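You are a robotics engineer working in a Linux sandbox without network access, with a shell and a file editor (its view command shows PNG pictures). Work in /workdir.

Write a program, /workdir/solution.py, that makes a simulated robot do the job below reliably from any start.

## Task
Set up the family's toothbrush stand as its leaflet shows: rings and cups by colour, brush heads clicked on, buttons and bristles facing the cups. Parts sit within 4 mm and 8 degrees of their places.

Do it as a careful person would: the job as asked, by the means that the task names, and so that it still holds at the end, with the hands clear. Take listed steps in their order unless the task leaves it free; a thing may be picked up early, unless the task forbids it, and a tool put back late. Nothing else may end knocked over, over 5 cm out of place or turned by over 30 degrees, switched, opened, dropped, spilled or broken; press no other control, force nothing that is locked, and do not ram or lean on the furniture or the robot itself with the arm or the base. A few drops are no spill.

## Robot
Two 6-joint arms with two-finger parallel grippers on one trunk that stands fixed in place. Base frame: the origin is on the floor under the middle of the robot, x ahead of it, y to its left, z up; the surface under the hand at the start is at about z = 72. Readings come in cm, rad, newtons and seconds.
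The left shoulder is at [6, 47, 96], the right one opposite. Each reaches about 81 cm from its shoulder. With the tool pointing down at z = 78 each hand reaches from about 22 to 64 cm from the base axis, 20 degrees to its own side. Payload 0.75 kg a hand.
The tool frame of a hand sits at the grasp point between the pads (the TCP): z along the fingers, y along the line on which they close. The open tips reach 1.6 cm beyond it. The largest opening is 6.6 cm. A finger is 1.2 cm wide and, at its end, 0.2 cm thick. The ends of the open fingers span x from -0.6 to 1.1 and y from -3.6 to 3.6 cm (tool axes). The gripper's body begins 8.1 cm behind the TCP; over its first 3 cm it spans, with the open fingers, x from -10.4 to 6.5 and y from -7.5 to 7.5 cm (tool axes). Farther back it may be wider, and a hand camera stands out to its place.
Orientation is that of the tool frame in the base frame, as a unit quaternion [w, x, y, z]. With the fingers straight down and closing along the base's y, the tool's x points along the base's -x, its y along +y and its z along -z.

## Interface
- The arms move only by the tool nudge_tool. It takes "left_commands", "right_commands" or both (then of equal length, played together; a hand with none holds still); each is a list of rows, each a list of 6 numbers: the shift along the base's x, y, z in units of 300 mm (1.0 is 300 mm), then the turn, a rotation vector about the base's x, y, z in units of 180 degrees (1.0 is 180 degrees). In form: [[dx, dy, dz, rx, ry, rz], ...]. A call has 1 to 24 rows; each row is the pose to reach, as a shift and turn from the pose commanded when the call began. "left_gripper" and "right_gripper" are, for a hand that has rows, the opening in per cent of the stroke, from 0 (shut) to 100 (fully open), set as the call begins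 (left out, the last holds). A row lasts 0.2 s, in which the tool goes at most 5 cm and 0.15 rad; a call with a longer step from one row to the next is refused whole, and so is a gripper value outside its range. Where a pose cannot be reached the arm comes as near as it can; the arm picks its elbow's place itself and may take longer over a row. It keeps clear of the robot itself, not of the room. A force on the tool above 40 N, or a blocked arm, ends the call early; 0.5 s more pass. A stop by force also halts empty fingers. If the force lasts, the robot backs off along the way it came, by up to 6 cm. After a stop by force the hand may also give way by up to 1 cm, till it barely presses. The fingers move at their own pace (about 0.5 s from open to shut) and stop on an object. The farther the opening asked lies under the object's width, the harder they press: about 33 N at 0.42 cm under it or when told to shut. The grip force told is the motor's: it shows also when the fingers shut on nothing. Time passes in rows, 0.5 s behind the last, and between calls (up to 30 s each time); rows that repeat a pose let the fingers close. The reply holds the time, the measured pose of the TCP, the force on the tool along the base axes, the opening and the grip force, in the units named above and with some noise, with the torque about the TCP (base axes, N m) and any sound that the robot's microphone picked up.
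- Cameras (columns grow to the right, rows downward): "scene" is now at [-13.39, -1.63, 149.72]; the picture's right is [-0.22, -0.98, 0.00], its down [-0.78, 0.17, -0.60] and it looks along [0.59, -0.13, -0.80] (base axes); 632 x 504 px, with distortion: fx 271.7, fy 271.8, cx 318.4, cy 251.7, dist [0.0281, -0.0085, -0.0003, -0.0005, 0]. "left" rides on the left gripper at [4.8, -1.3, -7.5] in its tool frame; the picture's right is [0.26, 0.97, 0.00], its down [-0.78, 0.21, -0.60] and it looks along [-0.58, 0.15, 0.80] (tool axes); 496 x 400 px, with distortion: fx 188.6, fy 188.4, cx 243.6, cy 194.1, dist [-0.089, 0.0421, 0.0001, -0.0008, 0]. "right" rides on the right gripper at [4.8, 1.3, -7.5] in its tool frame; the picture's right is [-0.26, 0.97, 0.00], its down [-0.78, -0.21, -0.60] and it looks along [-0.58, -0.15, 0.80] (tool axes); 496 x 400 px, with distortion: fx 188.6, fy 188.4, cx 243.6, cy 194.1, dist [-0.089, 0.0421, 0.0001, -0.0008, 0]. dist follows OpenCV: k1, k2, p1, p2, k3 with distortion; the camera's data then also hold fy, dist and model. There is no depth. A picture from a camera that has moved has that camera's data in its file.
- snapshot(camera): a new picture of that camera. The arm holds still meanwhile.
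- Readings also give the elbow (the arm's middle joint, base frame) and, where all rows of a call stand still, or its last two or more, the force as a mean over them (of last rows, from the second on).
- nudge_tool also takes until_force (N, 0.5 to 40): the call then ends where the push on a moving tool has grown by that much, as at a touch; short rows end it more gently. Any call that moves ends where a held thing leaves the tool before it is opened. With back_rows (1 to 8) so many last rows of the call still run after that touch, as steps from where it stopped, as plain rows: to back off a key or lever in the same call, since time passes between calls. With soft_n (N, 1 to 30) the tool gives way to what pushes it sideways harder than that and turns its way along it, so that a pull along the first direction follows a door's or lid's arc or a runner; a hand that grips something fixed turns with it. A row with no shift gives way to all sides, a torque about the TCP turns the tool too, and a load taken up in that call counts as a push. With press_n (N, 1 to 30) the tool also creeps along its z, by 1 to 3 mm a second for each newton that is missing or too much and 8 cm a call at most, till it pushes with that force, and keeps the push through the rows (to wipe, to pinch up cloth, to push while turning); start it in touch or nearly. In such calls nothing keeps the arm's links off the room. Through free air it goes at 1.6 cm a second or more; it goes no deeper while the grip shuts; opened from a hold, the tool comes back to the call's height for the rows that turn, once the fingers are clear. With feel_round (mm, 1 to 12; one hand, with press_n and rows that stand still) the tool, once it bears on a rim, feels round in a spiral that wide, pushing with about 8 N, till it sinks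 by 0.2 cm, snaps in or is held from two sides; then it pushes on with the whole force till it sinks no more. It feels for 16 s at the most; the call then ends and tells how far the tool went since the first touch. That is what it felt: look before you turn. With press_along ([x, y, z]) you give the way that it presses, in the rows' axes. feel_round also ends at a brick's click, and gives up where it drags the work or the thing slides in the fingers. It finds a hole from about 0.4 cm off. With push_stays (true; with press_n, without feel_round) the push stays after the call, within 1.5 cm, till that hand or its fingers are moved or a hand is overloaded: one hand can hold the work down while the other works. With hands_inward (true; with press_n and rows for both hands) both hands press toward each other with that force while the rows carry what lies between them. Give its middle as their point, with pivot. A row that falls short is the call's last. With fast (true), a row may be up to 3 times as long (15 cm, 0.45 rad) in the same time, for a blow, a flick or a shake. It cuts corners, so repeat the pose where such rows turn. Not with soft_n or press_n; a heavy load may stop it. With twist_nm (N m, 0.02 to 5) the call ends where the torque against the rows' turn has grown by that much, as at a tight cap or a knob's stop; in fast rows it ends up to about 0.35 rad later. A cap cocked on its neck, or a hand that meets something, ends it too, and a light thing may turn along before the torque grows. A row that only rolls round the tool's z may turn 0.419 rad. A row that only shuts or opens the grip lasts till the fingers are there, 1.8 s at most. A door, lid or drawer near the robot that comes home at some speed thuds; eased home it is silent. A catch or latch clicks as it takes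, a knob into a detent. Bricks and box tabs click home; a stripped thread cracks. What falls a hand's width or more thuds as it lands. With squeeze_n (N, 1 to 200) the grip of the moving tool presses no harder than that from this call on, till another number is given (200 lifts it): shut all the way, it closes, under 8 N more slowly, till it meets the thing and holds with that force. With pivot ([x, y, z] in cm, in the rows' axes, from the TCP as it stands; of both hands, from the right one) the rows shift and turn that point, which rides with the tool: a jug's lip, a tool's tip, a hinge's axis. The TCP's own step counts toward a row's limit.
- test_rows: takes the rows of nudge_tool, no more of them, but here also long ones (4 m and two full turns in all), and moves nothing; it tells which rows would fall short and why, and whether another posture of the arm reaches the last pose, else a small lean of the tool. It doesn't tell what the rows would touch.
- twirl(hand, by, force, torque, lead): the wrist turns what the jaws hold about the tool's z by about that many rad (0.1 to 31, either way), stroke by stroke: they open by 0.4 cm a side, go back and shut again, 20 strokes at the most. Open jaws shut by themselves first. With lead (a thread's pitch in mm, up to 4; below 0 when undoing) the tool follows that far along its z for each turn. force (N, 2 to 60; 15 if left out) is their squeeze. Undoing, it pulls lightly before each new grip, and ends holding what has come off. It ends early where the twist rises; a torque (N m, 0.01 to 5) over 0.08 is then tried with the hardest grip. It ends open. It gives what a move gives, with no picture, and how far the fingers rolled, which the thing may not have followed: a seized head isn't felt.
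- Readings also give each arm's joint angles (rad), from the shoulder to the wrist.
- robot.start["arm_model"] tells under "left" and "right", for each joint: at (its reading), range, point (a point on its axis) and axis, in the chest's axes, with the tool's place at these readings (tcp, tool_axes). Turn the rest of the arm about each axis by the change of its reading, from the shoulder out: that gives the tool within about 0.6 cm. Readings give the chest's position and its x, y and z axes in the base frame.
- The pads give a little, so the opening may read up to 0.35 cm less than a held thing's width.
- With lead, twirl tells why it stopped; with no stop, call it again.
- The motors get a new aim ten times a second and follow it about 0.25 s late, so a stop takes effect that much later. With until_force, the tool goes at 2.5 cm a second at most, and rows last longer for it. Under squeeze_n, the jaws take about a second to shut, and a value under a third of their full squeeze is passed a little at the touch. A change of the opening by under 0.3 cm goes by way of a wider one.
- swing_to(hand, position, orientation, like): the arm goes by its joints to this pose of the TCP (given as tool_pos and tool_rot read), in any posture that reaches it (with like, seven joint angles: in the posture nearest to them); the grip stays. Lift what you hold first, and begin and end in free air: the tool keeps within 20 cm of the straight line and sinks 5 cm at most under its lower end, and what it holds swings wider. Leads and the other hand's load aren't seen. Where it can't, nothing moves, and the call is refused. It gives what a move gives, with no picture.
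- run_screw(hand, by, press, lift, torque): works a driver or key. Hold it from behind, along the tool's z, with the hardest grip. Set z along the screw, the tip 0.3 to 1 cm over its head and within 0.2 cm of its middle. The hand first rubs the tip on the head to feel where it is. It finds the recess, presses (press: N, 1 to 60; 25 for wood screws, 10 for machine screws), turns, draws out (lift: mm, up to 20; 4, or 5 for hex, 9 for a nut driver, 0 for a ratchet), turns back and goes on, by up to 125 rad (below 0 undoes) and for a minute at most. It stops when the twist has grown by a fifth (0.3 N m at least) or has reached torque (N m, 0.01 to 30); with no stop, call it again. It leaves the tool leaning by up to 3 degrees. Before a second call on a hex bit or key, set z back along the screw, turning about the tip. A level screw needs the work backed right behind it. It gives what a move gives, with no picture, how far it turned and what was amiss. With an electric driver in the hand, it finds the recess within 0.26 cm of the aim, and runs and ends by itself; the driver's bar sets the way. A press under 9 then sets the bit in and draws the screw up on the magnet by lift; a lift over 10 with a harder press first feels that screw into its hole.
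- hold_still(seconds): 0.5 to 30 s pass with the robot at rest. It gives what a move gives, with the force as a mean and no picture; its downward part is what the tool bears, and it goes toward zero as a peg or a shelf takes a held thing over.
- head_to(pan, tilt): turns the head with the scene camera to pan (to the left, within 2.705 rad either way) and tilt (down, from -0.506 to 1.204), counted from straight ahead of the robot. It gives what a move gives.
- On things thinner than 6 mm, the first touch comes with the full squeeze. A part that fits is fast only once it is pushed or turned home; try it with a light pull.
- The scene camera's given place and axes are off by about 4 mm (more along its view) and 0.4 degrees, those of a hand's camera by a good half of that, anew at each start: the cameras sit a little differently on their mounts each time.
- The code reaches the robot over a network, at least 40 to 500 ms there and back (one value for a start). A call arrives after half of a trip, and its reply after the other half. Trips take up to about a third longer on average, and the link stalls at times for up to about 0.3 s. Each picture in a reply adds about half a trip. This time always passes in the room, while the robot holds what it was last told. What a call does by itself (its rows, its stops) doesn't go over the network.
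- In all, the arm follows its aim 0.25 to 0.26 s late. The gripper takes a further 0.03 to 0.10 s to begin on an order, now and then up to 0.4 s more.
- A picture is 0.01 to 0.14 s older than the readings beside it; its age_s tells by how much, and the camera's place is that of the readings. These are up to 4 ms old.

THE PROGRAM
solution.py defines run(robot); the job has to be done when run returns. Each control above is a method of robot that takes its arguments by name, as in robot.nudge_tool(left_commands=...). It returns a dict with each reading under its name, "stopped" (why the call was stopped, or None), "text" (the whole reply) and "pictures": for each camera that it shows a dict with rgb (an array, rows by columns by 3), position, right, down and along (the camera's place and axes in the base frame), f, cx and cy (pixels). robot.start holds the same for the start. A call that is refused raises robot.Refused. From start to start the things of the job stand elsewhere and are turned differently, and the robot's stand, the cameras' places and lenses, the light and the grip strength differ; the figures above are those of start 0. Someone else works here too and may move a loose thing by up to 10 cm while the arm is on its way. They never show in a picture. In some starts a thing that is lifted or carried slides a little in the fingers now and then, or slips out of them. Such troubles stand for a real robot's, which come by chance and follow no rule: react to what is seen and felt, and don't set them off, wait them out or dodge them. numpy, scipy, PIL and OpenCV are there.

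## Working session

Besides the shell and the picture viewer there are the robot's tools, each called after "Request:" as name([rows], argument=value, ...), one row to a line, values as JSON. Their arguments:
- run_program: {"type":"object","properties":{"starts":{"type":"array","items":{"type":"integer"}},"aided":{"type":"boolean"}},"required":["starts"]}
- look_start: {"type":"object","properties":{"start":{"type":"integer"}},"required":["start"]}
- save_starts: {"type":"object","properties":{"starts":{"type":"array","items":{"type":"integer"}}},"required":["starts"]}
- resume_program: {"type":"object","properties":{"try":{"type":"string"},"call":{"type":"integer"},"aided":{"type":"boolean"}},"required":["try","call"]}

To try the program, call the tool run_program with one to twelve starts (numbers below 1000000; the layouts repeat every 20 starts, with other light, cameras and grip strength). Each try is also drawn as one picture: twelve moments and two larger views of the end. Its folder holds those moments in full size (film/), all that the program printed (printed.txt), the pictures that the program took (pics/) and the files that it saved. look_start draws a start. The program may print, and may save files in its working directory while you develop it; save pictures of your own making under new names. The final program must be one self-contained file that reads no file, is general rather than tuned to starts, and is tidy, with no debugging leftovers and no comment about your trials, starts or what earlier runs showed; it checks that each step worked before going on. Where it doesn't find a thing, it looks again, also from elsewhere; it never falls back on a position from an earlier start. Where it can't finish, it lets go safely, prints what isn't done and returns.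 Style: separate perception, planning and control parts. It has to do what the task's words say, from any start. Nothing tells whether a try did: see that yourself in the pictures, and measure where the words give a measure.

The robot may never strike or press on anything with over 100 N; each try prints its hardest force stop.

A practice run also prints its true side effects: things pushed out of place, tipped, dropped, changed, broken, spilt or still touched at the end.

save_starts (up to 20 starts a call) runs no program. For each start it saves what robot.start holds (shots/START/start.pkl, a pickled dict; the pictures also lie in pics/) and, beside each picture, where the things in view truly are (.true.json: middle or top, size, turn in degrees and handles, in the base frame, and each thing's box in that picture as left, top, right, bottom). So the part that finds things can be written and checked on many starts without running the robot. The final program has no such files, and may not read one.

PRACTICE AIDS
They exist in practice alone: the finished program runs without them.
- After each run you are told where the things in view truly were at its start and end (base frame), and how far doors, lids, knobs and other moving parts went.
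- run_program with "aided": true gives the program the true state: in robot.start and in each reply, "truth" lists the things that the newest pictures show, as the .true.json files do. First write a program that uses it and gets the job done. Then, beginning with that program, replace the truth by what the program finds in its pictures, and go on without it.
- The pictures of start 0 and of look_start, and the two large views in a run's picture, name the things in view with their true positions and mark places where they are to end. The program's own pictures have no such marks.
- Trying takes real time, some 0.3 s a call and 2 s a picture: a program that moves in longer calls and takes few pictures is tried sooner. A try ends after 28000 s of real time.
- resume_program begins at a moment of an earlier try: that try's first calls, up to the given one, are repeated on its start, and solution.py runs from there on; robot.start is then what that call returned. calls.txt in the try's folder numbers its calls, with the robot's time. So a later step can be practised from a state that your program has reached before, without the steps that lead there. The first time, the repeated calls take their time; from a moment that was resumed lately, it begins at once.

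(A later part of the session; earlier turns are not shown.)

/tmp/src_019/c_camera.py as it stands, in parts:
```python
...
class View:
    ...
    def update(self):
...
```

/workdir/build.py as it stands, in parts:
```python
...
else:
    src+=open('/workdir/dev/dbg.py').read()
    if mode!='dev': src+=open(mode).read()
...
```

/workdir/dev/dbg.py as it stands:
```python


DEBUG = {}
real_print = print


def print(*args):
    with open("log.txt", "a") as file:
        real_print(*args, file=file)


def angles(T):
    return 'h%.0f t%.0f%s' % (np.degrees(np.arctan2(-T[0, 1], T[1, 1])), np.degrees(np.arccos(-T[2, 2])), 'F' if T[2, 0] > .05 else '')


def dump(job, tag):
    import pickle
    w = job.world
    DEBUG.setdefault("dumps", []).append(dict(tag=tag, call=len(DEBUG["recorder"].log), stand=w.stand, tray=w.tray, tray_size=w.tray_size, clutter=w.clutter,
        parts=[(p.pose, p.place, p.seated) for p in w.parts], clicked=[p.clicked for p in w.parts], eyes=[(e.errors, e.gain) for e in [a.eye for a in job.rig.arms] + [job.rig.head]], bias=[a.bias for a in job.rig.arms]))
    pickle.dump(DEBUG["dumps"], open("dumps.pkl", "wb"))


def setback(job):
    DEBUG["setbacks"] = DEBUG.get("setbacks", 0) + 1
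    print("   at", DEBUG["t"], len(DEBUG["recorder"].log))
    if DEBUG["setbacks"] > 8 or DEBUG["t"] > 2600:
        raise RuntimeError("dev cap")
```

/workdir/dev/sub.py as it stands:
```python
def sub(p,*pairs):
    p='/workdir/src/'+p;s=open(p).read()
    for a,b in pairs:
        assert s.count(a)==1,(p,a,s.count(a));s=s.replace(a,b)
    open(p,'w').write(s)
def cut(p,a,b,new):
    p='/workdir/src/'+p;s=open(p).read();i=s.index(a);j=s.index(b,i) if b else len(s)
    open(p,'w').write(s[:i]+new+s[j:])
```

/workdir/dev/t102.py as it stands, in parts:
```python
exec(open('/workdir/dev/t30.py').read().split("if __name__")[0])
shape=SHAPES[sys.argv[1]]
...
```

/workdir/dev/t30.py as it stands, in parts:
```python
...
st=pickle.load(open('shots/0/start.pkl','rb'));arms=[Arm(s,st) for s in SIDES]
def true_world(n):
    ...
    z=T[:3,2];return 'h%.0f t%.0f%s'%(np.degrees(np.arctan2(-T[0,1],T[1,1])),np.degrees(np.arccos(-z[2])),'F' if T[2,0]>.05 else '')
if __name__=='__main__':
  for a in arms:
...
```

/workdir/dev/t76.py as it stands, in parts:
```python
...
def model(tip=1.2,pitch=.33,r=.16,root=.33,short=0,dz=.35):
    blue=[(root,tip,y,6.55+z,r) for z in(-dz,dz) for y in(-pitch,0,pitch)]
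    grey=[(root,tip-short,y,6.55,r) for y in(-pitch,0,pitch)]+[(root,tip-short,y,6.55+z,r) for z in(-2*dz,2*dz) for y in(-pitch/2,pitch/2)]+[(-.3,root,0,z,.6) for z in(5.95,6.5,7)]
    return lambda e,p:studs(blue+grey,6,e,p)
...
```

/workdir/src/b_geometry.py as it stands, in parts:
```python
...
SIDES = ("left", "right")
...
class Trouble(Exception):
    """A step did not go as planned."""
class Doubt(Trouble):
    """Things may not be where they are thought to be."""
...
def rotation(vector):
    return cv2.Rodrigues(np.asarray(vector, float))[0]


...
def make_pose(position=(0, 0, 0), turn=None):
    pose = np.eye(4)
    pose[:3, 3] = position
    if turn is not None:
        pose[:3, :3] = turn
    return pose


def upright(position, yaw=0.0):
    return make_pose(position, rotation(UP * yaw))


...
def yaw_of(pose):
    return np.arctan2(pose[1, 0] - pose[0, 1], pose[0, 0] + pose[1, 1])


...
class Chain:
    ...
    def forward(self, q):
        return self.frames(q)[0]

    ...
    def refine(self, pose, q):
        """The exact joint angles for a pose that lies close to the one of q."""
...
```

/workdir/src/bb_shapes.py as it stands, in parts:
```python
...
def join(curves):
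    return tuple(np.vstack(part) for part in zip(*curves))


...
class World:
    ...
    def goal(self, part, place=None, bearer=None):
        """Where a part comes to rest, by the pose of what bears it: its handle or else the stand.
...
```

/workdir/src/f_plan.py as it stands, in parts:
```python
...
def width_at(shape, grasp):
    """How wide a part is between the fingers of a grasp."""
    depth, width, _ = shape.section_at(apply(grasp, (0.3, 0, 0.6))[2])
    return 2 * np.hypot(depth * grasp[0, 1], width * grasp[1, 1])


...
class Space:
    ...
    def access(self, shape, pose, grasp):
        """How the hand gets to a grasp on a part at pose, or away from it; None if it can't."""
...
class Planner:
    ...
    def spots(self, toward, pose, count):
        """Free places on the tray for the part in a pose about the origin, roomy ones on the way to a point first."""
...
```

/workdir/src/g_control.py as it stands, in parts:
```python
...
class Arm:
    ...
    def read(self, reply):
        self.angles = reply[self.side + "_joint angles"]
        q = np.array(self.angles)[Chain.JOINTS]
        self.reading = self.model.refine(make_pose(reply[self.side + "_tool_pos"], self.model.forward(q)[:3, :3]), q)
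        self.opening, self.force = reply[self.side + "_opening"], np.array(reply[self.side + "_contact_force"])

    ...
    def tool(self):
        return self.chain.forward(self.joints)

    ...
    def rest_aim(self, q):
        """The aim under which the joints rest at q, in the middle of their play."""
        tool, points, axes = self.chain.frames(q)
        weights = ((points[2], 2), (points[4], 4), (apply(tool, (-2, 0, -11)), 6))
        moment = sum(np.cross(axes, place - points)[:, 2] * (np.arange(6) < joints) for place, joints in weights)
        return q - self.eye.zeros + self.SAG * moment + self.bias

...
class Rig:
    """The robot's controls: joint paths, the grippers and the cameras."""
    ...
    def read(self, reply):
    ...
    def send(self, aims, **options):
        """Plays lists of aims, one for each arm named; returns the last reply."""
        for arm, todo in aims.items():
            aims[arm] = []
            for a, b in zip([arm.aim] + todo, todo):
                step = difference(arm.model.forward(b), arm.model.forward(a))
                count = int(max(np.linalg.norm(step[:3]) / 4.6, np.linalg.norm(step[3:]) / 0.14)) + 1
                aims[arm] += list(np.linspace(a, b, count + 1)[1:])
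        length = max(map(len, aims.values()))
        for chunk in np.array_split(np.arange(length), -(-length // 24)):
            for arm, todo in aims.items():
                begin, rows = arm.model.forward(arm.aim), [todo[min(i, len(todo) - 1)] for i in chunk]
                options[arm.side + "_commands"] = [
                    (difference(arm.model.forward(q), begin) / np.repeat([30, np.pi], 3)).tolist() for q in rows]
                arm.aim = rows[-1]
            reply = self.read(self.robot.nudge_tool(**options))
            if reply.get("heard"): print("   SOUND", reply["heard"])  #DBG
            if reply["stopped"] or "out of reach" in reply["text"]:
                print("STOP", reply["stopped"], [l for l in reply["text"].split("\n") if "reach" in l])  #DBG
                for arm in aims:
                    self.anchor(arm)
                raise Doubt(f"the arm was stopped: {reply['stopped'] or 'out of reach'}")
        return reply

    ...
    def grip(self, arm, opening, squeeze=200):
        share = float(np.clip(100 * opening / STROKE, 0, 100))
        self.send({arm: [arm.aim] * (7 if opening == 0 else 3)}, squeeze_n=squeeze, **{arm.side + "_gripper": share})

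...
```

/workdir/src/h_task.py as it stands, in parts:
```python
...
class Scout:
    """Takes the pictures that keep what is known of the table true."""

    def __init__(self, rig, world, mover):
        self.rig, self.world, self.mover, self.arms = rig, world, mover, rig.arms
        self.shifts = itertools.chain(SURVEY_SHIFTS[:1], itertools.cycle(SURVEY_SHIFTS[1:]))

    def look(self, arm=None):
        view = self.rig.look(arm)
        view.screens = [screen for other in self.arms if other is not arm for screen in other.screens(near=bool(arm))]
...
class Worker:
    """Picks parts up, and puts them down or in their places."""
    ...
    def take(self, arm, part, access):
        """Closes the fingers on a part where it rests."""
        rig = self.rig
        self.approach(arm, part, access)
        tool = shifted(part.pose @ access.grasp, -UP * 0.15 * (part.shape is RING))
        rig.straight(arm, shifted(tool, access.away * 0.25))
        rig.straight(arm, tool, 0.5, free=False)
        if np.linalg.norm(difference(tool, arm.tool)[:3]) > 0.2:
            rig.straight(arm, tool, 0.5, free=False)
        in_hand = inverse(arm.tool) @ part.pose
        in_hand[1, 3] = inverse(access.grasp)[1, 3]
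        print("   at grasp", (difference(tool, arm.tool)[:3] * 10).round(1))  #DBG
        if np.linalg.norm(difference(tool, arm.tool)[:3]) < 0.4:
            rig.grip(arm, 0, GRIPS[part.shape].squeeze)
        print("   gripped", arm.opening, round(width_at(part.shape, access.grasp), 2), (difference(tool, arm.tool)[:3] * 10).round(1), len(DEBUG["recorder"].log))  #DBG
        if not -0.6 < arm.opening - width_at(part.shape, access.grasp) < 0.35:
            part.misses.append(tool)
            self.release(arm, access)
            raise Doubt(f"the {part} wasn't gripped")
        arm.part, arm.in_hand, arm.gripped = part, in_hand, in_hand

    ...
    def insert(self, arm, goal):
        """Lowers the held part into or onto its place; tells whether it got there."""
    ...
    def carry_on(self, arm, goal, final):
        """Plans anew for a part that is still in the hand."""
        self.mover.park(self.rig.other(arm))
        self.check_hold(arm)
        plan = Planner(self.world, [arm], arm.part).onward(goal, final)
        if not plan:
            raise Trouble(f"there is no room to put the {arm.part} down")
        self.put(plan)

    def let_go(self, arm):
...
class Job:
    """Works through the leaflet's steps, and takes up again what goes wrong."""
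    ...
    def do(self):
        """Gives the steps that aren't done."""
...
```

```bash
cd /workdir && export OMP_NUM_THREADS=1 OPENBLAS_NUM_THREADS=1 && python3 - <<'E'
exec(open('/workdir/dev/sub.py').read())
sub('h_task.py',
('''            raise Doubt(f"the {part} wasn't gripped")''','''            raise Trouble(f"the {part} wasn't gripped")'''),
('''        if not plan:
            raise Doubt(f"no grasp is found for the {parts[0]}")
''','''        if not plan:
            self.moves[parts[0].shape, place] += 2
            raise Doubt(f"no grasp is found for the {parts[0]}")
'''))
E
python3 build.py dev; cat > dev/t103.py <<'E'
# closed-loop smoke test of the task logic on a kinematic fake robot, perception stubbed by truth
exec(open('/workdir/dev/t30.py').read().split("if __name__")[0])
exec(open('/workdir/dev/dbg.py').read().split('def angles')[1].join(['def angles','']).split('def dump')[0])
import types
def dump(*a):pass
def setback(j):pass
DEBUG.update(t=0,recorder=types.SimpleNamespace(log=[]))
class Fake:
    class Refused(Exception):pass
    def __init__(s):
        s.start=st;s.q={a.side:a.reading.copy() for a in arms};s.model={a.side:a.model for a in arms};s.open={k:6.6 for k in SIDES};s.aim={k:v.copy() for k,v in s.q.items()};s.t=0;s.heard=None;s.job=None
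    def reply(s):
        r=dict(t=s.t,stopped=None,text='',heard=s.heard);s.heard=None
        for k in SIDES:
            if s.job:
                a=s.job.rig.arms[k=='right'];gap=s.aim[k]-a.rest_aim(s.q[k])+a.bias;s.q[k]=s.q[k]+gap-np.clip(gap,-a.PLAY,a.PLAY)
            q=s.q[k];r.update({k+'_joint angles':np.insert(q,2,0),k+'_tool_pos':s.model[k].forward(q)[:3,3],k+'_opening':s.open[k],k+'_contact_force':[0,0,0]})
        return r
    def swing_to(s,hand,position,orientation,like):
        s.aim[hand]=s.model[hand].refine(make_pose(position,Rotation.from_quat(np.roll(orientation,-1)).as_matrix()),s.q[hand]);return s.reply()
    def nudge_tool(s,**o):
        for k in SIDES:
            if k+'_commands' in o:
                T=s.model[k].forward(s.aim[k]);s.t+=.2*len(o[k+'_commands'])+.5
                for row in o[k+'_commands']:
                    s.aim[k]=s.model[k].refine(make_pose(T[:3,3]+np.array(row[:3])*30,rotation(np.array(row[3:])*np.pi)@T[:3,:3]),s.aim[k]);s.reply()
            if k+'_gripper' in o:s.open[k]=o[k+'_gripper']*.066 or s.width
        return s.reply()
    def snapshot(s,camera):
        p=dict(st['pictures'][camera])
        if camera!='scene':
            a=s.job.rig.arms[camera=='right'];T=a.model.forward(s.q[camera])@a.eye.mount;p.update(position=T[:3,3],right=T[:3,0],down=T[:3,1],along=T[:3,2])
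        return dict(pictures={camera:p})
def fit_of(pose):return types.SimpleNamespace(pose=pose.copy(),support=.7,mark=.9,count=100,spread=.1)
rng=np.random.default_rng(0)
locate=lambda w,p,pose,*a,**k:fit_of(pose)
locate_held=lambda w,p,tool,g,v:fit_of(tool@g)
locate_goal=lambda w,p,v:(w.goal(p),v)
locate_seated=lambda w,p,v:fit_of(upright(w.goal(p)[:3,3],yaw_of(p.pose)+rng.normal()*.04))
gone=lambda *a:[]
_roll=roll_of_held
def roll_of_held(pose,view):_roll(pose,view);return .02
_take=Worker.take
def take(s,arm,part,access):R.width=width_at(part.shape,access.grasp);_take(s,arm,part,access)
Worker.take=take
_press=Rig.press
def press(s,arm,point,forces):
    arm.part.clicked=rng.random()<.7;_press(s,arm,point,forces[:1])
Rig.press=press
R=Fake();job=Job(R);R.job=job;w=true_world(int(sys.argv[1]));job.world.__dict__.update(w.__dict__);job.scout.get_bearings=lambda:None;job.scout.search=lambda:None
print(job.do(),R.t)
E
timeout 570 python3 dev/t103.py 0 > /tmp/fake.txt 2>&1; grep -v "^   " /tmp/fake.txt | cut -c1-120 | tail -50; grep glide /tmp/fake.txt | head -12
```

```text
2487 lines
handle 1 left final 3.1 h25 t50 h-0 t50 0 0
handle 2 right final 3.0 h-30 t50 h10 t50 54.99999999999999 0
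handle 0 left final 0.6 h-75 t35 h-60 t35 119.7 0
handle 3 right final 1.0 h85 t25 h30 t25 183.70000000000002 0
pink ring 1 left final 2.1 h171 t25 h-40 t25 256.0000000000001 0
green ring 2 right staged 7.5 h-3 t0 h130 t0 328.20000000000016 0
green ring 2 right final 2.7 h140 t35 h40 t35 376.2000000000001 0
blue ring 0 left final 3.2 h179 t15 h-30 t15 434.40000000000026 0
yellow ring 3 right final 1.0 h28 t25 h30 t25 507.0000000000004 0
head 1 left final 1.3 h10 t42 h-11 t42 576.1000000000004 0
head 2 right final 7.1 h30 t42 h62 t42 661.7000000000003 0
head 0 left final 4.9 h-20 t35 h-70 t35 739.1000000000005 0
head 3 right final 9.3 h-40 t50 h-31 t50 819.5000000000006 0
orange tube 0 right staged 9.9 h96 t15 h-10 t15 890.1000000000007 0
orange tube 0 left final 8.4 h-30 t50 h-10 t50 929.7000000000007 0
pink cup 1 left final 0.8 h-110 t35 h-10 t35 1067.0000000000007 0
green cup 2 left final 2.1 h84 t35 h-50 t35 1122.600000000001 0
blue cup 0 right staged 1.4 h-72 t35 h80 t35 1177.5000000000011 0
blue cup 0 left final 0.6 h0 t35 h-70 t35 1228.700000000001 0
yellow cup 3 right final 0.5 h-51 t35 h70 t35 1288.6000000000013 0
[] 1361.5000000000016
   glide 0.8 [ 0.4 -0.6  0.3] [0 0 0]
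   glide 0.55 [-0.4  0.3 -0.3] [0 0 0]
   glide 0.3 [ 0.3 -0.3  0.2] [0 0 0]
   glide 0 [-0.5  1.  -7.4] [0 0 0]
   glide 0.8 [0.3 0.6 0.2] [0 0 0]
   glide 0.55 [-0.4 -0.3 -0.4] [0 0 0]
   glide 0.3 [0.3 0.3 0.2] [0 0 0]
   glide 0 [-0.2 -1.  -7.3] [0 0 0]
   glide 0.8 [-0.3  0.1  0.1] [0 0 0]
   glide 0.55 [ 0.7 -0.5  0.3] [0 0 0]
   glide 0.3 [-0.6  0.4 -0.3] [0 0 0]
   glide 0 [ 0.5 -0.3 -6.6] [0 0 0]
```

```bash
cd /workdir && rm -rf /tmp/src_020 && cp -r src /tmp/src_020
```

```text
(no output)
```

Request:
run_program(starts=[23,26,29,30,31,32,33,34,35,36,37,38], aided=true)

```text
start 23: the program ran to its end; ended at 1914 s after 833 calls; force stops 0; side effects: none; picture: runs/020_start23/film.png
truly, at the start (base frame, cm): toothbrush handle middle [57.5, 27.0, 80.1], turned -65.0 degrees; blue name ring middle [28.3, 3.9, 73.3], turned 24.0 degrees; blue rinsing cup middle [44.0, -18.7, 76.8], turned -84.0 degrees; toothbrush handle middle [57.5, -15.5, 80.1], turned -130.0 degrees; pink name ring middle [26.6, 18.8, 72.4], turned -128.0 degrees; pink rinsing cup middle [30.5, 27.0, 76.8], turned -46.0 degrees; toothbrush handle middle [52.0, 32.2, 80.1], turned -105.0 degrees; green name ring middle [27.0, -1.1, 72.9], turned 71.0 degrees; green rinsing cup middle [41.5, 30.5, 76.8], turned -90.0 degrees; toothbrush handle middle [52.0, -20.2, 80.1], turned -35.0 degrees; yellow name ring middle [28.6, 9.7, 73.3], turned 147.0 degrees; yellow rinsing cup middle [29.4, -11.3, 76.8], turned 122.0 degrees; orange toothpaste tube middle [45.8, -33.8, 78.3], turned -151.0 degrees; brush head middle [38.3, 16.6, 76.7], turned -120.0 degrees; brush head middle [38.3, 9.4, 76.7], turned -70.0 degrees; brush head middle [38.4, 2.3,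 76.7], turned -40.0 degrees
truly, at the end (base frame, cm): toothbrush handle middle [57.2, 11.2, 80.7], turned -90.0 degrees; blue name ring middle [57.1, 18.2, 85.7], turned 108.0 degrees; blue rinsing cup middle [44.0, -18.7, 76.8], turned -84.0 degrees; toothbrush handle middle [57.1, 18.3, 80.7], turned -92.0 degrees; pink name ring middle [57.2, 11.2, 85.7], turned -49.0 degrees; pink rinsing cup middle [30.5, 27.0, 76.8], turned -47.0 degrees; toothbrush handle middle [57.1, 0.8, 80.7], turned -90.0 degrees; green name ring middle [57.1, 0.8, 85.7], turned -154.0 degrees; green rinsing cup middle [41.5, 30.5, 76.8], turned -90.0 degrees; toothbrush handle middle [57.1, -6.3, 80.7], turned -89.0 degrees; yellow name ring middle [57.1, -6.2, 85.7], turned 68.0 degrees; yellow rinsing cup middle [29.4, -11.3, 76.8], turned 122.0 degrees; orange toothpaste tube middle [45.8, -33.8, 78.3], turned -151.0 degrees; brush head middle [63.8, -8.0, 73.1], turned 31.0 degrees; brush head middle [56.9, 11.2, 90.0], turned -89.0 degrees; brush head middle [38.4, 2.3, 76.7], turned -40.0 degrees

start 26: the program ran to its end; ended at 2595 s after 1323 calls; force stops 0; side effects: none; picture: runs/020_start26/film.png
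truly, at the start (base frame, cm): toothbrush handle middle [57.5, 32.0, 80.1], turned -65.0 degrees; blue name ring middle [26.4, 5.2, 72.4], turned 82.0 degrees; blue rinsing cup middle [47.4, -25.3, 75.9], turned 143.0 degrees; toothbrush handle middle [57.5, -10.5, 80.1], turned -130.0 degrees; pink name ring middle [26.6, 16.2, 72.4], turned -123.0 degrees; pink rinsing cup middle [32.3, 30.6, 76.8], turned 66.0 degrees; toothbrush handle middle [52.0, 37.2, 80.1], turned -105.0 degrees; green name ring middle [33.1, 1.8, 73.3], turned -134.0 degrees; green rinsing cup middle [44.7, 33.6, 76.8], turned 28.0 degrees; toothbrush handle middle [52.0, -15.2, 80.1], turned -35.0 degrees; yellow name ring middle [34.3, 14.2, 73.3], turned -3.0 degrees; yellow rinsing cup middle [30.6, -5.0, 76.8], turned 17.0 degrees; orange toothpaste tube middle [43.2, -6.0, 79.2], turned 92.0 degrees; brush head middle [38.3, 21.6, 76.7], turned -120.0 degrees; brush head middle [38.3, 14.4, 76.7], turned -70.0 degrees; brush head middle [38.4, 7.3, 76.7], turned -40.0 degrees
truly, at the end (base frame, cm): toothbrush handle middle [57.0, 16.1, 80.7], turned -92.0 degrees; blue name ring middle [57.1, 23.3, 85.7], turned -129.0 degrees; blue rinsing cup middle [51.0, 23.3, 77.4], turned -7.0 degrees; toothbrush handle middle [57.0, 23.3, 80.7], turned -89.0 degrees; pink name ring middle [57.0, 16.1, 85.7], turned 29.0 degrees; pink rinsing cup middle [50.9, 16.1, 77.4], turned 6.0 degrees; toothbrush handle middle [57.0, 5.9, 80.7], turned -88.0 degrees; green name ring middle [57.0, 5.9, 85.7], turned -164.0 degrees; green rinsing cup middle [50.9, 5.9, 77.4], turned 137.0 degrees; toothbrush handle middle [57.1, -1.3, 80.7], turned -90.0 degrees; yellow name ring middle [57.1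, -1.3, 85.7], turned -80.0 degrees; yellow rinsing cup middle [50.8, -1.2, 77.4], turned -13.0 degrees; orange toothpaste tube middle [57.0, 11.0, 79.8], turned 89.0 degrees; brush head middle [56.8, 5.9, 90.0], turned -89.0 degrees; brush head middle [56.8, 16.1, 90.0], turned -92.0 degrees; brush head middle [56.8, 23.3, 90.0], turned -88.0 degrees

start 29: the program ran to its end; ended at 2149 s after 1184 calls; force stops 4, the hardest at 55 N; side effects: none; picture: runs/020_start29/film.png
truly, at the start (base frame, cm): toothbrush handle middle [62.5, 17.0, 80.1], turned -65.0 degrees; blue name ring middle [36.5, -7.0, 73.3], turned -90.0 degrees; blue rinsing cup middle [49.9, -28.9, 76.8], turned 74.0 degrees; toothbrush handle middle [62.5, -25.5, 80.1], turned -130.0 degrees; pink name ring middle [32.0, 3.5, 72.9], turned 166.0 degrees; pink rinsing cup middle [35.3, 14.3, 76.8], turned 75.0 degrees; toothbrush handle middle [57.0, 22.2, 80.1], turned -105.0 degrees; green name ring middle [36.5, -13.0, 73.3], turned -90.0 degrees; green rinsing cup middle [40.8, 24.3, 76.8], turned -88.0 degrees; toothbrush handle middle [57.0, -30.2, 80.1], turned -35.0 degrees; yellow name ring middle [32.5, -2.8, 73.0], turned 156.0 degrees; yellow rinsing cup middle [35.5, -19.4, 76.8], turned -175.0 degrees; orange toothpaste tube middle [34.3, -31.1, 79.2], turned -17.0 degrees; brush head middle [43.3, 6.6, 76.7], turned -120.0 degrees; brush head middle [43.3, -0.6, 76.7], turned -70.0 degrees; brush head middle [43.4, -7.7, 76.7], turned -40.0 degrees
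truly, at the end (base frame, cm): toothbrush handle middle [62.1, 8.3, 80.7], turned -90.0 degrees; blue name ring middle [62.1, 8.3, 85.7], turned -100.0 degrees; blue rinsing cup middle [49.9, -28.9, 76.8], turned 74.0 degrees; toothbrush handle middle [62.1, -9.2, 80.7], turned -91.0 degrees; pink name ring middle [62.1, 1.3, 85.7], turned -35.0 degrees; pink rinsing cup middle [35.3, 14.3, 76.8], turned 75.0 degrees; toothbrush handle middle [62.1, 1.2, 80.7], turned -87.0 degrees; green name ring middle [62.2, -9.2, 85.7], turned -52.0 degrees; green rinsing cup middle [40.8, 24.3, 76.8], turned -88.0 degrees; toothbrush handle middle [61.1, -22.0, 74.2], turned -90.0 degrees; yellow rinsing cup middle [35.5, -19.4, 76.8], turned -175.0 degrees; orange toothpaste tube middle [34.3, -31.1, 79.2], turned -17.0 degrees; brush head middle [61.9, 1.2, 90.0], turned -89.0 degrees; brush head middle [61.9, 8.3, 90.0], turned -88.0 degrees; brush head middle [61.9, -9.2, 90.0], turned -93.0 degrees; brush head middle [70.5, -21.9, 74.1], turned 90.0 degrees

start 30: the program ran to its end; ended at 2612 s after 1436 calls; force stops 0; side effects: teeth head2 is still touched; picture: runs/020_start30/film.png
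truly, at the start (base frame, cm): toothbrush handle middle [57.5, 22.0, 80.1], turned -65.0 degrees; blue name ring middle [31.5, -2.0, 73.3], turned -90.0 degrees; blue rinsing cup middle [42.5, -23.5, 76.8], turned -90.0 degrees; toothbrush handle middle [57.5, -20.5, 80.1], turned -130.0 degrees; pink name ring middle [32.1, 6.6, 73.3], turned 71.0 degrees; pink rinsing cup middle [31.0, 17.6, 76.8], turned -43.0 degrees; toothbrush handle middle [52.0, 27.2, 80.1], turned -105.0 degrees; green name ring middle [29.1, -7.7, 73.3], turned -22.0 degrees; green rinsing cup middle [44.3, 24.8, 76.8], turned 108.0 degrees; toothbrush handle middle [52.0, -25.2, 80.1], turned -35.0 degrees; yellow name ring middle [34.5, 2.1, 73.3], turned -169.0 degrees; yellow rinsing cup middle [36.4, -15.7, 76.8], turned 172.0 degrees; orange toothpaste tube middle [32.7, -38.8, 78.3], turned -153.0 degrees; brush head middle [38.3, 11.6, 76.7], turned -120.0 degrees; brush head middle [38.3, 4.4, 76.7], turned -70.0 degrees; brush head middle [38.4, -2.7, 76.7], turned -40.0 degrees
truly, at the end (base frame, cm): toothbrush handle middle [39.5, 6.7, 74.2], turned -100.0 degrees; blue name ring middle [57.9, 13.3, 85.7], turned -24.0 degrees; blue rinsing cup middle [42.5, -23.5, 76.8], turned -90.0 degrees; toothbrush handle middle [57.5, -4.2, 80.7], turned -91.0 degrees; pink name ring middle [34.5, 7.6, 74.1], turned 80.0 degrees; pink rinsing cup middle [31.0, 17.6, 76.8], turned -43.0 degrees; toothbrush handle middle [57.9, 13.2, 80.7], turned -90.0 degrees; green name ring middle [57.4, -4.2, 85.7], turned 108.0 degrees; green rinsing cup middle [44.3, 24.8, 76.8], turned 108.0 degrees; toothbrush handle middle [57.3, -11.3, 80.7], turned -91.0 degrees; yellow name ring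 middle [57.4, -11.3, 85.7], turned -160.0 degrees; yellow rinsing cup middle [36.4, -15.7, 76.8], turned 172.0 degrees; orange toothpaste tube middle [32.7, -38.8, 78.3], turned -153.0 degrees; brush head middle [30.3, 8.2, 74.0], turned -100.0 degrees; brush head middle [38.4, 4.4, 76.7], turned -70.0 degrees; brush head middle [56.6, 6.8, 93.2], turned -85.0 degrees

start 31: the program ran to its end; ended at 2418 s after 1124 calls; force stops 0; side effects: none; picture: runs/020_start31/film.png
truly, at the start (base frame, cm): toothbrush handle middle [57.5, 32.0, 80.1], turned -65.0 degrees; blue name ring middle [34.1, 6.7, 73.3], turned -26.0 degrees; blue rinsing cup middle [45.3, -24.9, 74.6], turned 158.0 degrees; toothbrush handle middle [57.5, -10.5, 80.1], turned -130.0 degrees; pink name ring middle [28.1, 20.7, 73.3], turned 52.0 degrees; pink rinsing cup middle [28.7, 28.9, 76.8], turned 143.0 degrees; toothbrush handle middle [52.0, 37.2, 80.1], turned -105.0 degrees; green name ring middle [34.0, 1.3, 73.3], turned 163.0 degrees; green rinsing cup middle [39.9, 34.1, 76.8], turned 5.0 degrees; toothbrush handle middle [52.0, -15.2, 80.1], turned -35.0 degrees; yellow name ring middle [26.8, 9.0, 72.4], turned 128.0 degrees; yellow rinsing cup middle [31.7, -9.3, 76.8], turned 1.0 degrees; orange toothpaste tube middle [37.5, -28.8, 78.3], turned 159.0 degrees; brush head middle [38.3, 21.6, 76.7], turned -120.0 degrees; brush head middle [38.3, 14.4, 76.7], turned -70.0 degrees; brush head middle [38.4, 7.3, 76.7], turned -40.0 degrees
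truly, at the end (base frame, cm): toothbrush handle middle [58.8, 10.0, 76.8], turned 16.0 degrees; blue name ring middle [43.2, 25.0, 85.1], turned -72.0 degrees; blue rinsing cup middle [45.3, -24.9, 74.6], turned 158.0 degrees; toothbrush handle middle [43.2, 25.0, 80.1], turned -112.0 degrees; pink name ring middle [71.8, -9.1, 73.1], turned 128.0 degrees; pink rinsing cup middle [28.7, 28.9, 76.8], turned 143.0 degrees; toothbrush handle middle [57.1, 5.9, 80.7], turned -91.0 degrees; green name ring middle [57.1, 5.9, 85.7], turned 137.0 degrees; green rinsing cup middle [39.9, 34.1, 76.8], turned 5.0 degrees; toothbrush handle middle [57.1, -1.3, 80.7], turned -90.0 degrees; yellow name ring middle [57.1, -1.2, 85.7], turned -152.0 degrees; yellow rinsing cup middle [31.7, -9.3, 76.8], turned 1.0 degrees; orange toothpaste tube middle [37.5, -28.8, 78.3], turned 159.0 degrees; brush head middle [43.3, 24.8, 89.4], turned 40.0 degrees; brush head middle [51.0, 17.1, 75.6], turned -95.0 degrees; brush head middle [56.9, 5.9, 90.0], turned -89.0 degrees

start 32: the program ran to its end; ended at 1602 s after 765 calls; force stops 5, the hardest at 49 N; side effects: none; picture: runs/020_start32/film.png
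truly, at the start (base frame, cm): toothbrush handle middle [57.5, 22.0, 80.1], turned -65.0 degrees; blue name ring middle [28.4, 0.0, 73.3], turned 1.0 degrees; blue rinsing cup middle [41.0, -27.1, 76.8], turned -45.0 degrees; toothbrush handle middle [57.5, -20.5, 80.1], turned -130.0 degrees; pink name ring middle [30.3, 13.8, 73.3], turned 5.0 degrees; pink rinsing cup middle [32.5, 23.3, 76.8], turned 32.0 degrees; toothbrush handle middle [52.0, 27.2, 80.1], turned -105.0 degrees; green name ring middle [26.0, -8.0, 72.4], turned -61.0 degrees; green rinsing cup middle [41.5, 25.5, 76.8], turned -90.0 degrees; toothbrush handle middle [52.0, -25.2, 80.1], turned -35.0 degrees; yellow name ring middle [33.2, 2.3, 73.3], turned 88.0 degrees; yellow rinsing cup middle [32.2, -19.7, 76.8], turned -173.0 degrees; orange toothpaste tube middle [35.6, -36.9, 78.3], turned -177.0 degrees; brush head middle [38.3, 11.6, 76.7], turned -120.0 degrees; brush head middle [38.3, 4.4, 76.7], turned -70.0 degrees; brush head middle [38.4, -2.7, 76.7], turned -40.0 degrees
truly, at the end (base frame, cm): toothbrush handle middle [32.4, 15.0, 74.2], turned -79.0 degrees; blue name ring middle [57.2, 13.3, 85.7], turned 103.0 degrees; blue rinsing cup middle [41.0, -27.1, 76.8], turned -45.0 degrees; toothbrush handle middle [57.1, -4.2, 80.7], turned -88.0 degrees; pink name ring middle [23.7, 13.3, 73.9], turned 142.0 degrees; pink rinsing cup middle [32.5, 23.3, 76.8], turned 32.0 degrees; toothbrush handle middle [57.1, 13.3, 80.7], turned -89.0 degrees; green name ring middle [57.1, -4.1, 85.7], turned 77.0 degrees; green rinsing cup middle [41.5, 25.5, 76.8], turned -90.0 degrees; toothbrush handle middle [57.1, -11.3, 80.7], turned -90.0 degrees; yellow name ring middle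 [57.1, -11.3, 85.7], turned 38.0 degrees; yellow rinsing cup middle [32.2, -19.7, 76.8], turned -173.0 degrees; orange toothpaste tube middle [35.6, -36.9, 78.3], turned -177.0 degrees; brush head middle [23.2, 13.3, 74.3], turned 101.0 degrees; brush head middle [38.4, 4.3, 76.7], turned -33.0 degrees; brush head middle [57.2, 6.6, 77.3], turned 141.0 degrees

start 33: the program ran to its end; ended at 1639 s after 854 calls; force stops 5, the hardest at 62 N; side effects: teeth head2 is still touched; picture: runs/020_start33/film.png
truly, at the start (base frame, cm): toothbrush handle middle [57.5, 32.0, 80.1], turned -65.0 degrees; blue name ring middle [32.3, 2.6, 73.3], turned 87.0 degrees; blue rinsing cup middle [44.2, -24.6, 74.6], turned -174.0 degrees; toothbrush handle middle [57.5, -10.5, 80.1], turned -130.0 degrees; pink name ring middle [28.6, 19.8, 73.3], turned 163.0 degrees; pink rinsing cup middle [30.8, 28.8, 76.8], turned -79.0 degrees; toothbrush handle middle [52.0, 37.2, 80.1], turned -105.0 degrees; green name ring middle [26.8, -2.3, 72.4], turned 11.0 degrees; green rinsing cup middle [43.9, 38.5, 76.8], turned -125.0 degrees; toothbrush handle middle [52.0, -15.2, 80.1], turned -35.0 degrees; yellow name ring middle [31.5, 14.0, 73.3], turned -90.0 degrees; yellow rinsing cup middle [33.0, -6.5, 76.8], turned -90.0 degrees; orange toothpaste tube middle [35.9, -14.3, 79.2], turned 108.0 degrees; brush head middle [38.3, 21.6, 76.7], turned -120.0 degrees; brush head middle [38.3, 14.4, 76.7], turned -70.0 degrees; brush head middle [38.4, 7.3, 76.7], turned -40.0 degrees
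truly, at the end (base frame, cm): toothbrush handle middle [42.6, 16.5, 74.5], turned -155.0 degrees; blue name ring middle [57.2, 23.4, 85.7], turned 94.0 degrees; blue rinsing cup middle [44.2, -24.6, 74.6], turned -174.0 degrees; toothbrush handle middle [57.2, 23.3, 80.7], turned -93.0 degrees; pink name ring middle [44.6, 11.8, 74.6], turned 25.0 degrees; pink rinsing cup middle [30.8, 28.8, 76.8], turned -79.0 degrees; toothbrush handle middle [57.2, 5.8, 80.7], turned -91.0 degrees; green name ring middle [57.3, 5.8, 85.7], turned 46.0 degrees; green rinsing cup middle [43.9, 38.5, 76.8], turned -125.0 degrees; toothbrush handle middle [57.1, -1.2, 80.7], turned -90.0 degrees; yellow name ring middle [57.1, -1.2, 85.7], turned -54.0 degrees; yellow rinsing cup middle [33.0, -6.5, 76.8], turned -90.0 degrees; orange toothpaste tube middle [35.9, -14.3, 79.2], turned 108.0 degrees; brush head middle [38.1, 21.5, 76.7], turned -131.0 degrees; brush head middle [46.6, 7.8, 74.9], turned 37.0 degrees; brush head middle [56.8, 16.7, 93.2], turned -85.0 degrees

start 34: the program ran to its end; ended at 1179 s after 530 calls; force stops 3, the hardest at 47 N; side effects: teeth ring1 is still touched; teeth head1 is still touched; picture: runs/020_start34/film.png
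truly, at the start (base frame, cm): toothbrush handle middle [57.5, 27.0, 80.1], turned -65.0 degrees; blue name ring middle [25.8, 5.9, 72.4], turned 81.0 degrees; blue rinsing cup middle [41.5, -15.5, 76.8], turned 125.0 degrees; toothbrush handle middle [57.5, -15.5, 80.1], turned -130.0 degrees; pink name ring middle [26.4, 17.3, 72.4], turned -145.0 degrees; pink rinsing cup middle [32.5, 23.5, 76.8], turned -90.0 degrees; toothbrush handle middle [52.0, 32.2, 80.1], turned -105.0 degrees; green name ring middle [34.7, -2.2, 73.3], turned 174.0 degrees; green rinsing cup middle [42.0, 27.9, 76.8], turned -33.0 degrees; toothbrush handle middle [52.0, -20.2, 80.1], turned -35.0 degrees; yellow name ring middle [33.2, 10.8, 73.3], turned -177.0 degrees; yellow rinsing cup middle [32.7, -9.4, 76.8], turned 175.0 degrees; orange toothpaste tube middle [71.5, -19.8, 73.0], turned 89.0 degrees; brush head middle [38.3, 16.6, 76.7], turned -120.0 degrees; brush head middle [38.3, 9.4, 76.7], turned -70.0 degrees; brush head middle [38.4, 2.3, 76.7], turned -40.0 degrees
truly, at the end (base frame, cm): toothbrush handle middle [51.4, 24.9, 80.2], turned 42.0 degrees; blue name ring middle [57.2, 18.2, 85.7], turned -149.0 degrees; blue rinsing cup middle [41.5, -15.5, 76.8], turned 125.0 degrees; toothbrush handle middle [57.2, 0.8, 80.7], turned -90.0 degrees; pink name ring middle [52.6, 25.2, 85.1], turned 153.0 degrees; pink rinsing cup middle [32.5, 23.5, 76.8], turned -90.0 degrees; toothbrush handle middle [57.2, 18.3, 80.7], turned -89.0 degrees; green name ring middle [57.2, 0.8, 85.7], turned 155.0 degrees; green rinsing cup middle [42.0, 27.9, 76.8], turned -33.0 degrees; toothbrush handle middle [57.1, -6.3, 80.7], turned -90.0 degrees; yellow name ring middle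 [57.1, -6.3, 85.7], turned -176.0 degrees; yellow rinsing cup middle [32.7, -9.4, 76.8], turned 175.0 degrees; orange toothpaste tube middle [71.5, -19.8, 73.0], turned 89.0 degrees; brush head middle [38.3, 16.6, 76.7], turned -120.0 degrees; brush head middle [53.0, 25.5, 89.4], turned -110.0 degrees; brush head middle [38.4, 2.3, 76.7], turned -40.0 degrees

start 35: the program ran to its end; ended at 3049 s after 1421 calls; force stops 0; side effects: none; picture: runs/020_start35/film.png
truly, at the start (base frame, cm): toothbrush handle middle [62.5, 27.0, 80.1], turned -65.0 degrees; blue name ring middle [33.3, 1.0, 73.3], turned 180.0 degrees; blue rinsing cup middle [46.1, -21.2, 76.8], turned 97.0 degrees; toothbrush handle middle [62.5, -15.5, 80.1], turned -130.0 degrees; pink name ring middle [31.6, 11.5, 72.4], turned 65.0 degrees; pink rinsing cup middle [38.9, 27.1, 76.8], turned 176.0 degrees; toothbrush handle middle [57.0, 32.2, 80.1], turned -105.0 degrees; green name ring middle [36.5, -3.0, 73.3], turned -90.0 degrees; green rinsing cup middle [46.5, 30.5, 76.8], turned -90.0 degrees; toothbrush handle middle [57.0, -20.2, 80.1], turned -35.0 degrees; yellow name ring middle [32.2, 6.1, 73.0], turned 76.0 degrees; yellow rinsing cup middle [35.3, -9.2, 76.8], turned 103.0 degrees; orange toothpaste tube middle [47.2, -33.2, 78.3], turned 162.0 degrees; brush head middle [43.3, 16.6, 76.7], turned -120.0 degrees; brush head middle [43.3, 9.4, 76.7], turned -70.0 degrees; brush head middle [43.4, 2.3, 76.7], turned -40.0 degrees
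truly, at the end (base frame, cm): toothbrush handle middle [62.1, 11.1, 80.7], turned -86.0 degrees; blue name ring middle [62.1, 18.3, 85.7], turned -81.0 degrees; blue rinsing cup middle [55.9, 18.2, 77.4], turned -52.0 degrees; toothbrush handle middle [62.1, 18.3, 80.7], turned -91.0 degrees; pink name ring middle [62.0, 11.1, 85.7], turned -130.0 degrees; pink rinsing cup middle [55.9, 11.1, 77.4], turned 76.0 degrees; toothbrush handle middle [56.0, 5.1, 76.2], turned -58.0 degrees; green name ring middle [61.9, -0.1, 85.8], turned -108.0 degrees; green rinsing cup middle [56.0, 0.7, 77.4], turned 151.0 degrees; toothbrush handle middle [62.0, 0.3, 80.8], turned -90.0 degrees; yellow name ring middle [32.1, 6.1, 72.9], turned 76.0 degrees; yellow rinsing cup middle [55.9, -6.2, 77.4], turned -177.0 degrees; orange toothpaste tube middle [62.1, 6.2, 79.9], turned 92.0 degrees; brush head middle [61.8, 18.3, 90.0], turned -95.0 degrees; brush head middle [61.8, 11.1, 90.0], turned -93.0 degrees; brush head middle [61.6, -0.4, 90.1], turned -91.0 degrees

start 36: the program ran to its end; ended at 1353 s after 737 calls; force stops 2, the hardest at 54 N; side effects: teeth ring2 is still touched; teeth head3 is still touched; picture: runs/020_start36/film.png
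truly, at the start (base frame, cm): toothbrush handle middle [57.5, 22.0, 80.1], turned -65.0 degrees; blue name ring middle [28.7, -3.8, 73.3], turned -164.0 degrees; blue rinsing cup middle [44.5, -20.7, 76.8], turned 9.0 degrees; toothbrush handle middle [57.5, -20.5, 80.1], turned -130.0 degrees; pink name ring middle [33.7, 8.0, 73.3], turned -18.0 degrees; pink rinsing cup middle [30.6, 22.2, 76.8], turned 51.0 degrees; toothbrush handle middle [52.0, 27.2, 80.1], turned -105.0 degrees; green name ring middle [31.5, -8.0, 73.3], turned -90.0 degrees; green rinsing cup middle [41.5, 25.5, 76.8], turned -90.0 degrees; toothbrush handle middle [52.0, -25.2, 80.1], turned -35.0 degrees; yellow name ring middle [28.5, 6.0, 73.3], turned -1.0 degrees; yellow rinsing cup middle [28.8, -14.7, 76.8], turned -154.0 degrees; orange toothpaste tube middle [34.8, -39.5, 78.3], turned -139.0 degrees; brush head middle [38.3, 11.6, 76.7], turned -120.0 degrees; brush head middle [38.3, 4.4, 76.7], turned -70.0 degrees; brush head middle [38.4, -2.7, 76.7], turned -40.0 degrees
truly, at the end (base frame, cm): toothbrush handle middle [57.1, 6.2, 80.7], turned -90.0 degrees; blue name ring middle [57.1, 13.3, 85.7], turned -83.0 degrees; blue rinsing cup middle [44.5, -20.7, 76.8], turned 9.0 degrees; toothbrush handle middle [32.4, -3.4, 80.2], turned 73.0 degrees; pink name ring middle [57.1, 6.2, 85.7], turned -58.0 degrees; pink rinsing cup middle [30.6, 22.2, 76.8], turned 51.0 degrees; toothbrush handle middle [57.1, 13.3, 80.7], turned -89.0 degrees; green name ring middle [32.2, -2.6, 85.2], turned -176.0 degrees; green rinsing cup middle [41.5, 25.5, 76.8], turned -90.0 degrees; toothbrush handle middle [35.8, -14.3, 74.2], turned -109.0 degrees; yellow name ring middle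 [28.5, 6.0, 73.3], turned -1.0 degrees; yellow rinsing cup middle [28.7, -14.7, 76.8], turned -152.0 degrees; orange toothpaste tube middle [34.8, -39.5, 78.3], turned -139.0 degrees; brush head middle [56.9, 6.1, 90.0], turned -90.0 degrees; brush head middle [38.3, 4.4, 76.7], turned -70.0 degrees; brush head middle [38.4, -2.7, 76.7], turned -40.0 degrees

start 37: the program ran to its end; ended at 2480 s after 1193 calls; force stops 1, the hardest at 49 N; side effects: none; picture: runs/020_start37/film.png
truly, at the start (base frame, cm): toothbrush handle middle [57.5, 17.0, 80.1], turned -65.0 degrees; blue name ring middle [33.6, -8.0, 73.3], turned 132.0 degrees; blue rinsing cup middle [43.3, -31.7, 76.8], turned -115.0 degrees; toothbrush handle middle [57.5, -25.5, 80.1], turned -130.0 degrees; pink name ring middle [26.1, 16.4, 72.4], turned -91.0 degrees; pink rinsing cup middle [32.5, 13.5, 76.8], turned -90.0 degrees; toothbrush handle middle [52.0, 22.2, 80.1], turned -105.0 degrees; green name ring middle [33.1, -14.1, 73.3], turned -59.0 degrees; green rinsing cup middle [45.9, 24.4, 76.8], turned -85.0 degrees; toothbrush handle middle [52.0, -30.2, 80.1], turned -35.0 degrees; yellow name ring middle [29.5, -2.3, 73.3], turned -61.0 degrees; yellow rinsing cup middle [34.5, -21.5, 76.8], turned 165.0 degrees; orange toothpaste tube middle [31.1, -38.5, 78.3], turned 174.0 degrees; brush head middle [38.3, 6.6, 76.7], turned -120.0 degrees; brush head middle [38.3, -0.6, 76.7], turned -70.0 degrees; brush head middle [38.4, -7.7, 76.7], turned -40.0 degrees
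truly, at the end (base frame, cm): toothbrush handle middle [45.2, -23.2, 74.2], turned -123.0 degrees; blue name ring middle [57.0, 8.4, 85.7], turned 144.0 degrees; blue rinsing cup middle [43.3, -31.7, 76.8], turned -115.0 degrees; toothbrush handle middle [57.0, 8.3, 80.7], turned -88.0 degrees; pink name ring middle [57.1, 1.2, 85.7], turned 165.0 degrees; pink rinsing cup middle [32.5, 13.5, 76.8], turned -90.0 degrees; toothbrush handle middle [57.0, 1.3, 80.7], turned -88.0 degrees; green name ring middle [56.9, -9.2, 85.7], turned 8.0 degrees; green rinsing cup middle [45.9, 24.4, 76.8], turned -85.0 degrees; toothbrush handle middle [57.0, -9.2, 80.7], turned -93.0 degrees; yellow name ring middle [50.2, -26.4, 74.1], turned -123.0 degrees; yellow rinsing cup middle [34.5, -21.5, 76.8], turned 165.0 degrees; orange toothpaste tube middle [31.1, -38.5, 78.3], turned 174.0 degrees; brush head middle [56.7, 8.3, 90.0], turned -86.0 degrees; brush head middle [56.8, 1.2, 90.0], turned -88.0 degrees; brush head middle [56.8, -9.2, 90.0], turned -90.0 degrees

start 38: the program ran to its end; ended at 2116 s after 1048 calls; force stops 5, the hardest at 49 N; side effects: none; picture: runs/020_start38/film.png
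truly, at the start (base frame, cm): toothbrush handle middle [57.5, 22.0, 80.1], turned -65.0 degrees; blue name ring middle [33.1, -3.6, 73.3], turned -76.0 degrees; blue rinsing cup middle [45.0, -26.4, 76.8], turned 157.0 degrees; toothbrush handle middle [57.5, -20.5, 80.1], turned -130.0 degrees; pink name ring middle [25.9, 7.8, 72.4], turned 163.0 degrees; pink rinsing cup middle [34.3, 20.8, 76.8], turned 87.0 degrees; toothbrush handle middle [52.0, 27.2, 80.1], turned -105.0 degrees; green name ring middle [27.5, -10.1, 73.1], turned -24.0 degrees; green rinsing cup middle [44.1, 29.4, 76.8], turned 41.0 degrees; toothbrush handle middle [52.0, -25.2, 80.1], turned -35.0 degrees; yellow name ring middle [26.5, 3.1, 72.4], turned 123.0 degrees; yellow rinsing cup middle [33.0, -16.5, 76.8], turned -90.0 degrees; orange toothpaste tube middle [30.4, -33.9, 78.3], turned -9.0 degrees; brush head middle [38.3, 11.6, 76.7], turned -120.0 degrees; brush head middle [38.3, 4.4, 76.7], turned -70.0 degrees; brush head middle [38.4, -2.7, 76.7], turned -40.0 degrees
truly, at the end (base frame, cm): toothbrush handle middle [57.0, 6.3, 80.7], turned -89.0 degrees; blue name ring middle [55.4, 18.3, 85.1], turned 60.0 degrees; blue rinsing cup middle [44.8, -26.3, 76.8], turned 156.0 degrees; toothbrush handle middle [57.1, -4.1, 80.7], turned -92.0 degrees; pink name ring middle [57.0, 6.3, 85.7], turned -78.0 degrees; pink rinsing cup middle [34.3, 20.9, 76.8], turned 86.0 degrees; toothbrush handle middle [55.4, 18.4, 80.1], turned 49.0 degrees; green name ring middle [57.1, -4.1, 85.7], turned 158.0 degrees; green rinsing cup middle [44.1, 29.5, 76.8], turned 40.0 degrees; toothbrush handle middle [56.9, -11.3, 80.7], turned -88.0 degrees; yellow name ring middle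 [56.9, -11.3, 85.7], turned -7.0 degrees; yellow rinsing cup middle [32.8, -16.4, 76.8], turned -90.0 degrees; orange toothpaste tube middle [30.4, -33.9, 78.3], turned -9.0 degrees; brush head middle [56.8, 6.3, 90.0], turned -86.0 degrees; brush head middle [55.2, 18.5, 89.5], turned -126.0 degrees; brush head middle [56.8, -4.1, 90.0], turned -93.0 degrees
```

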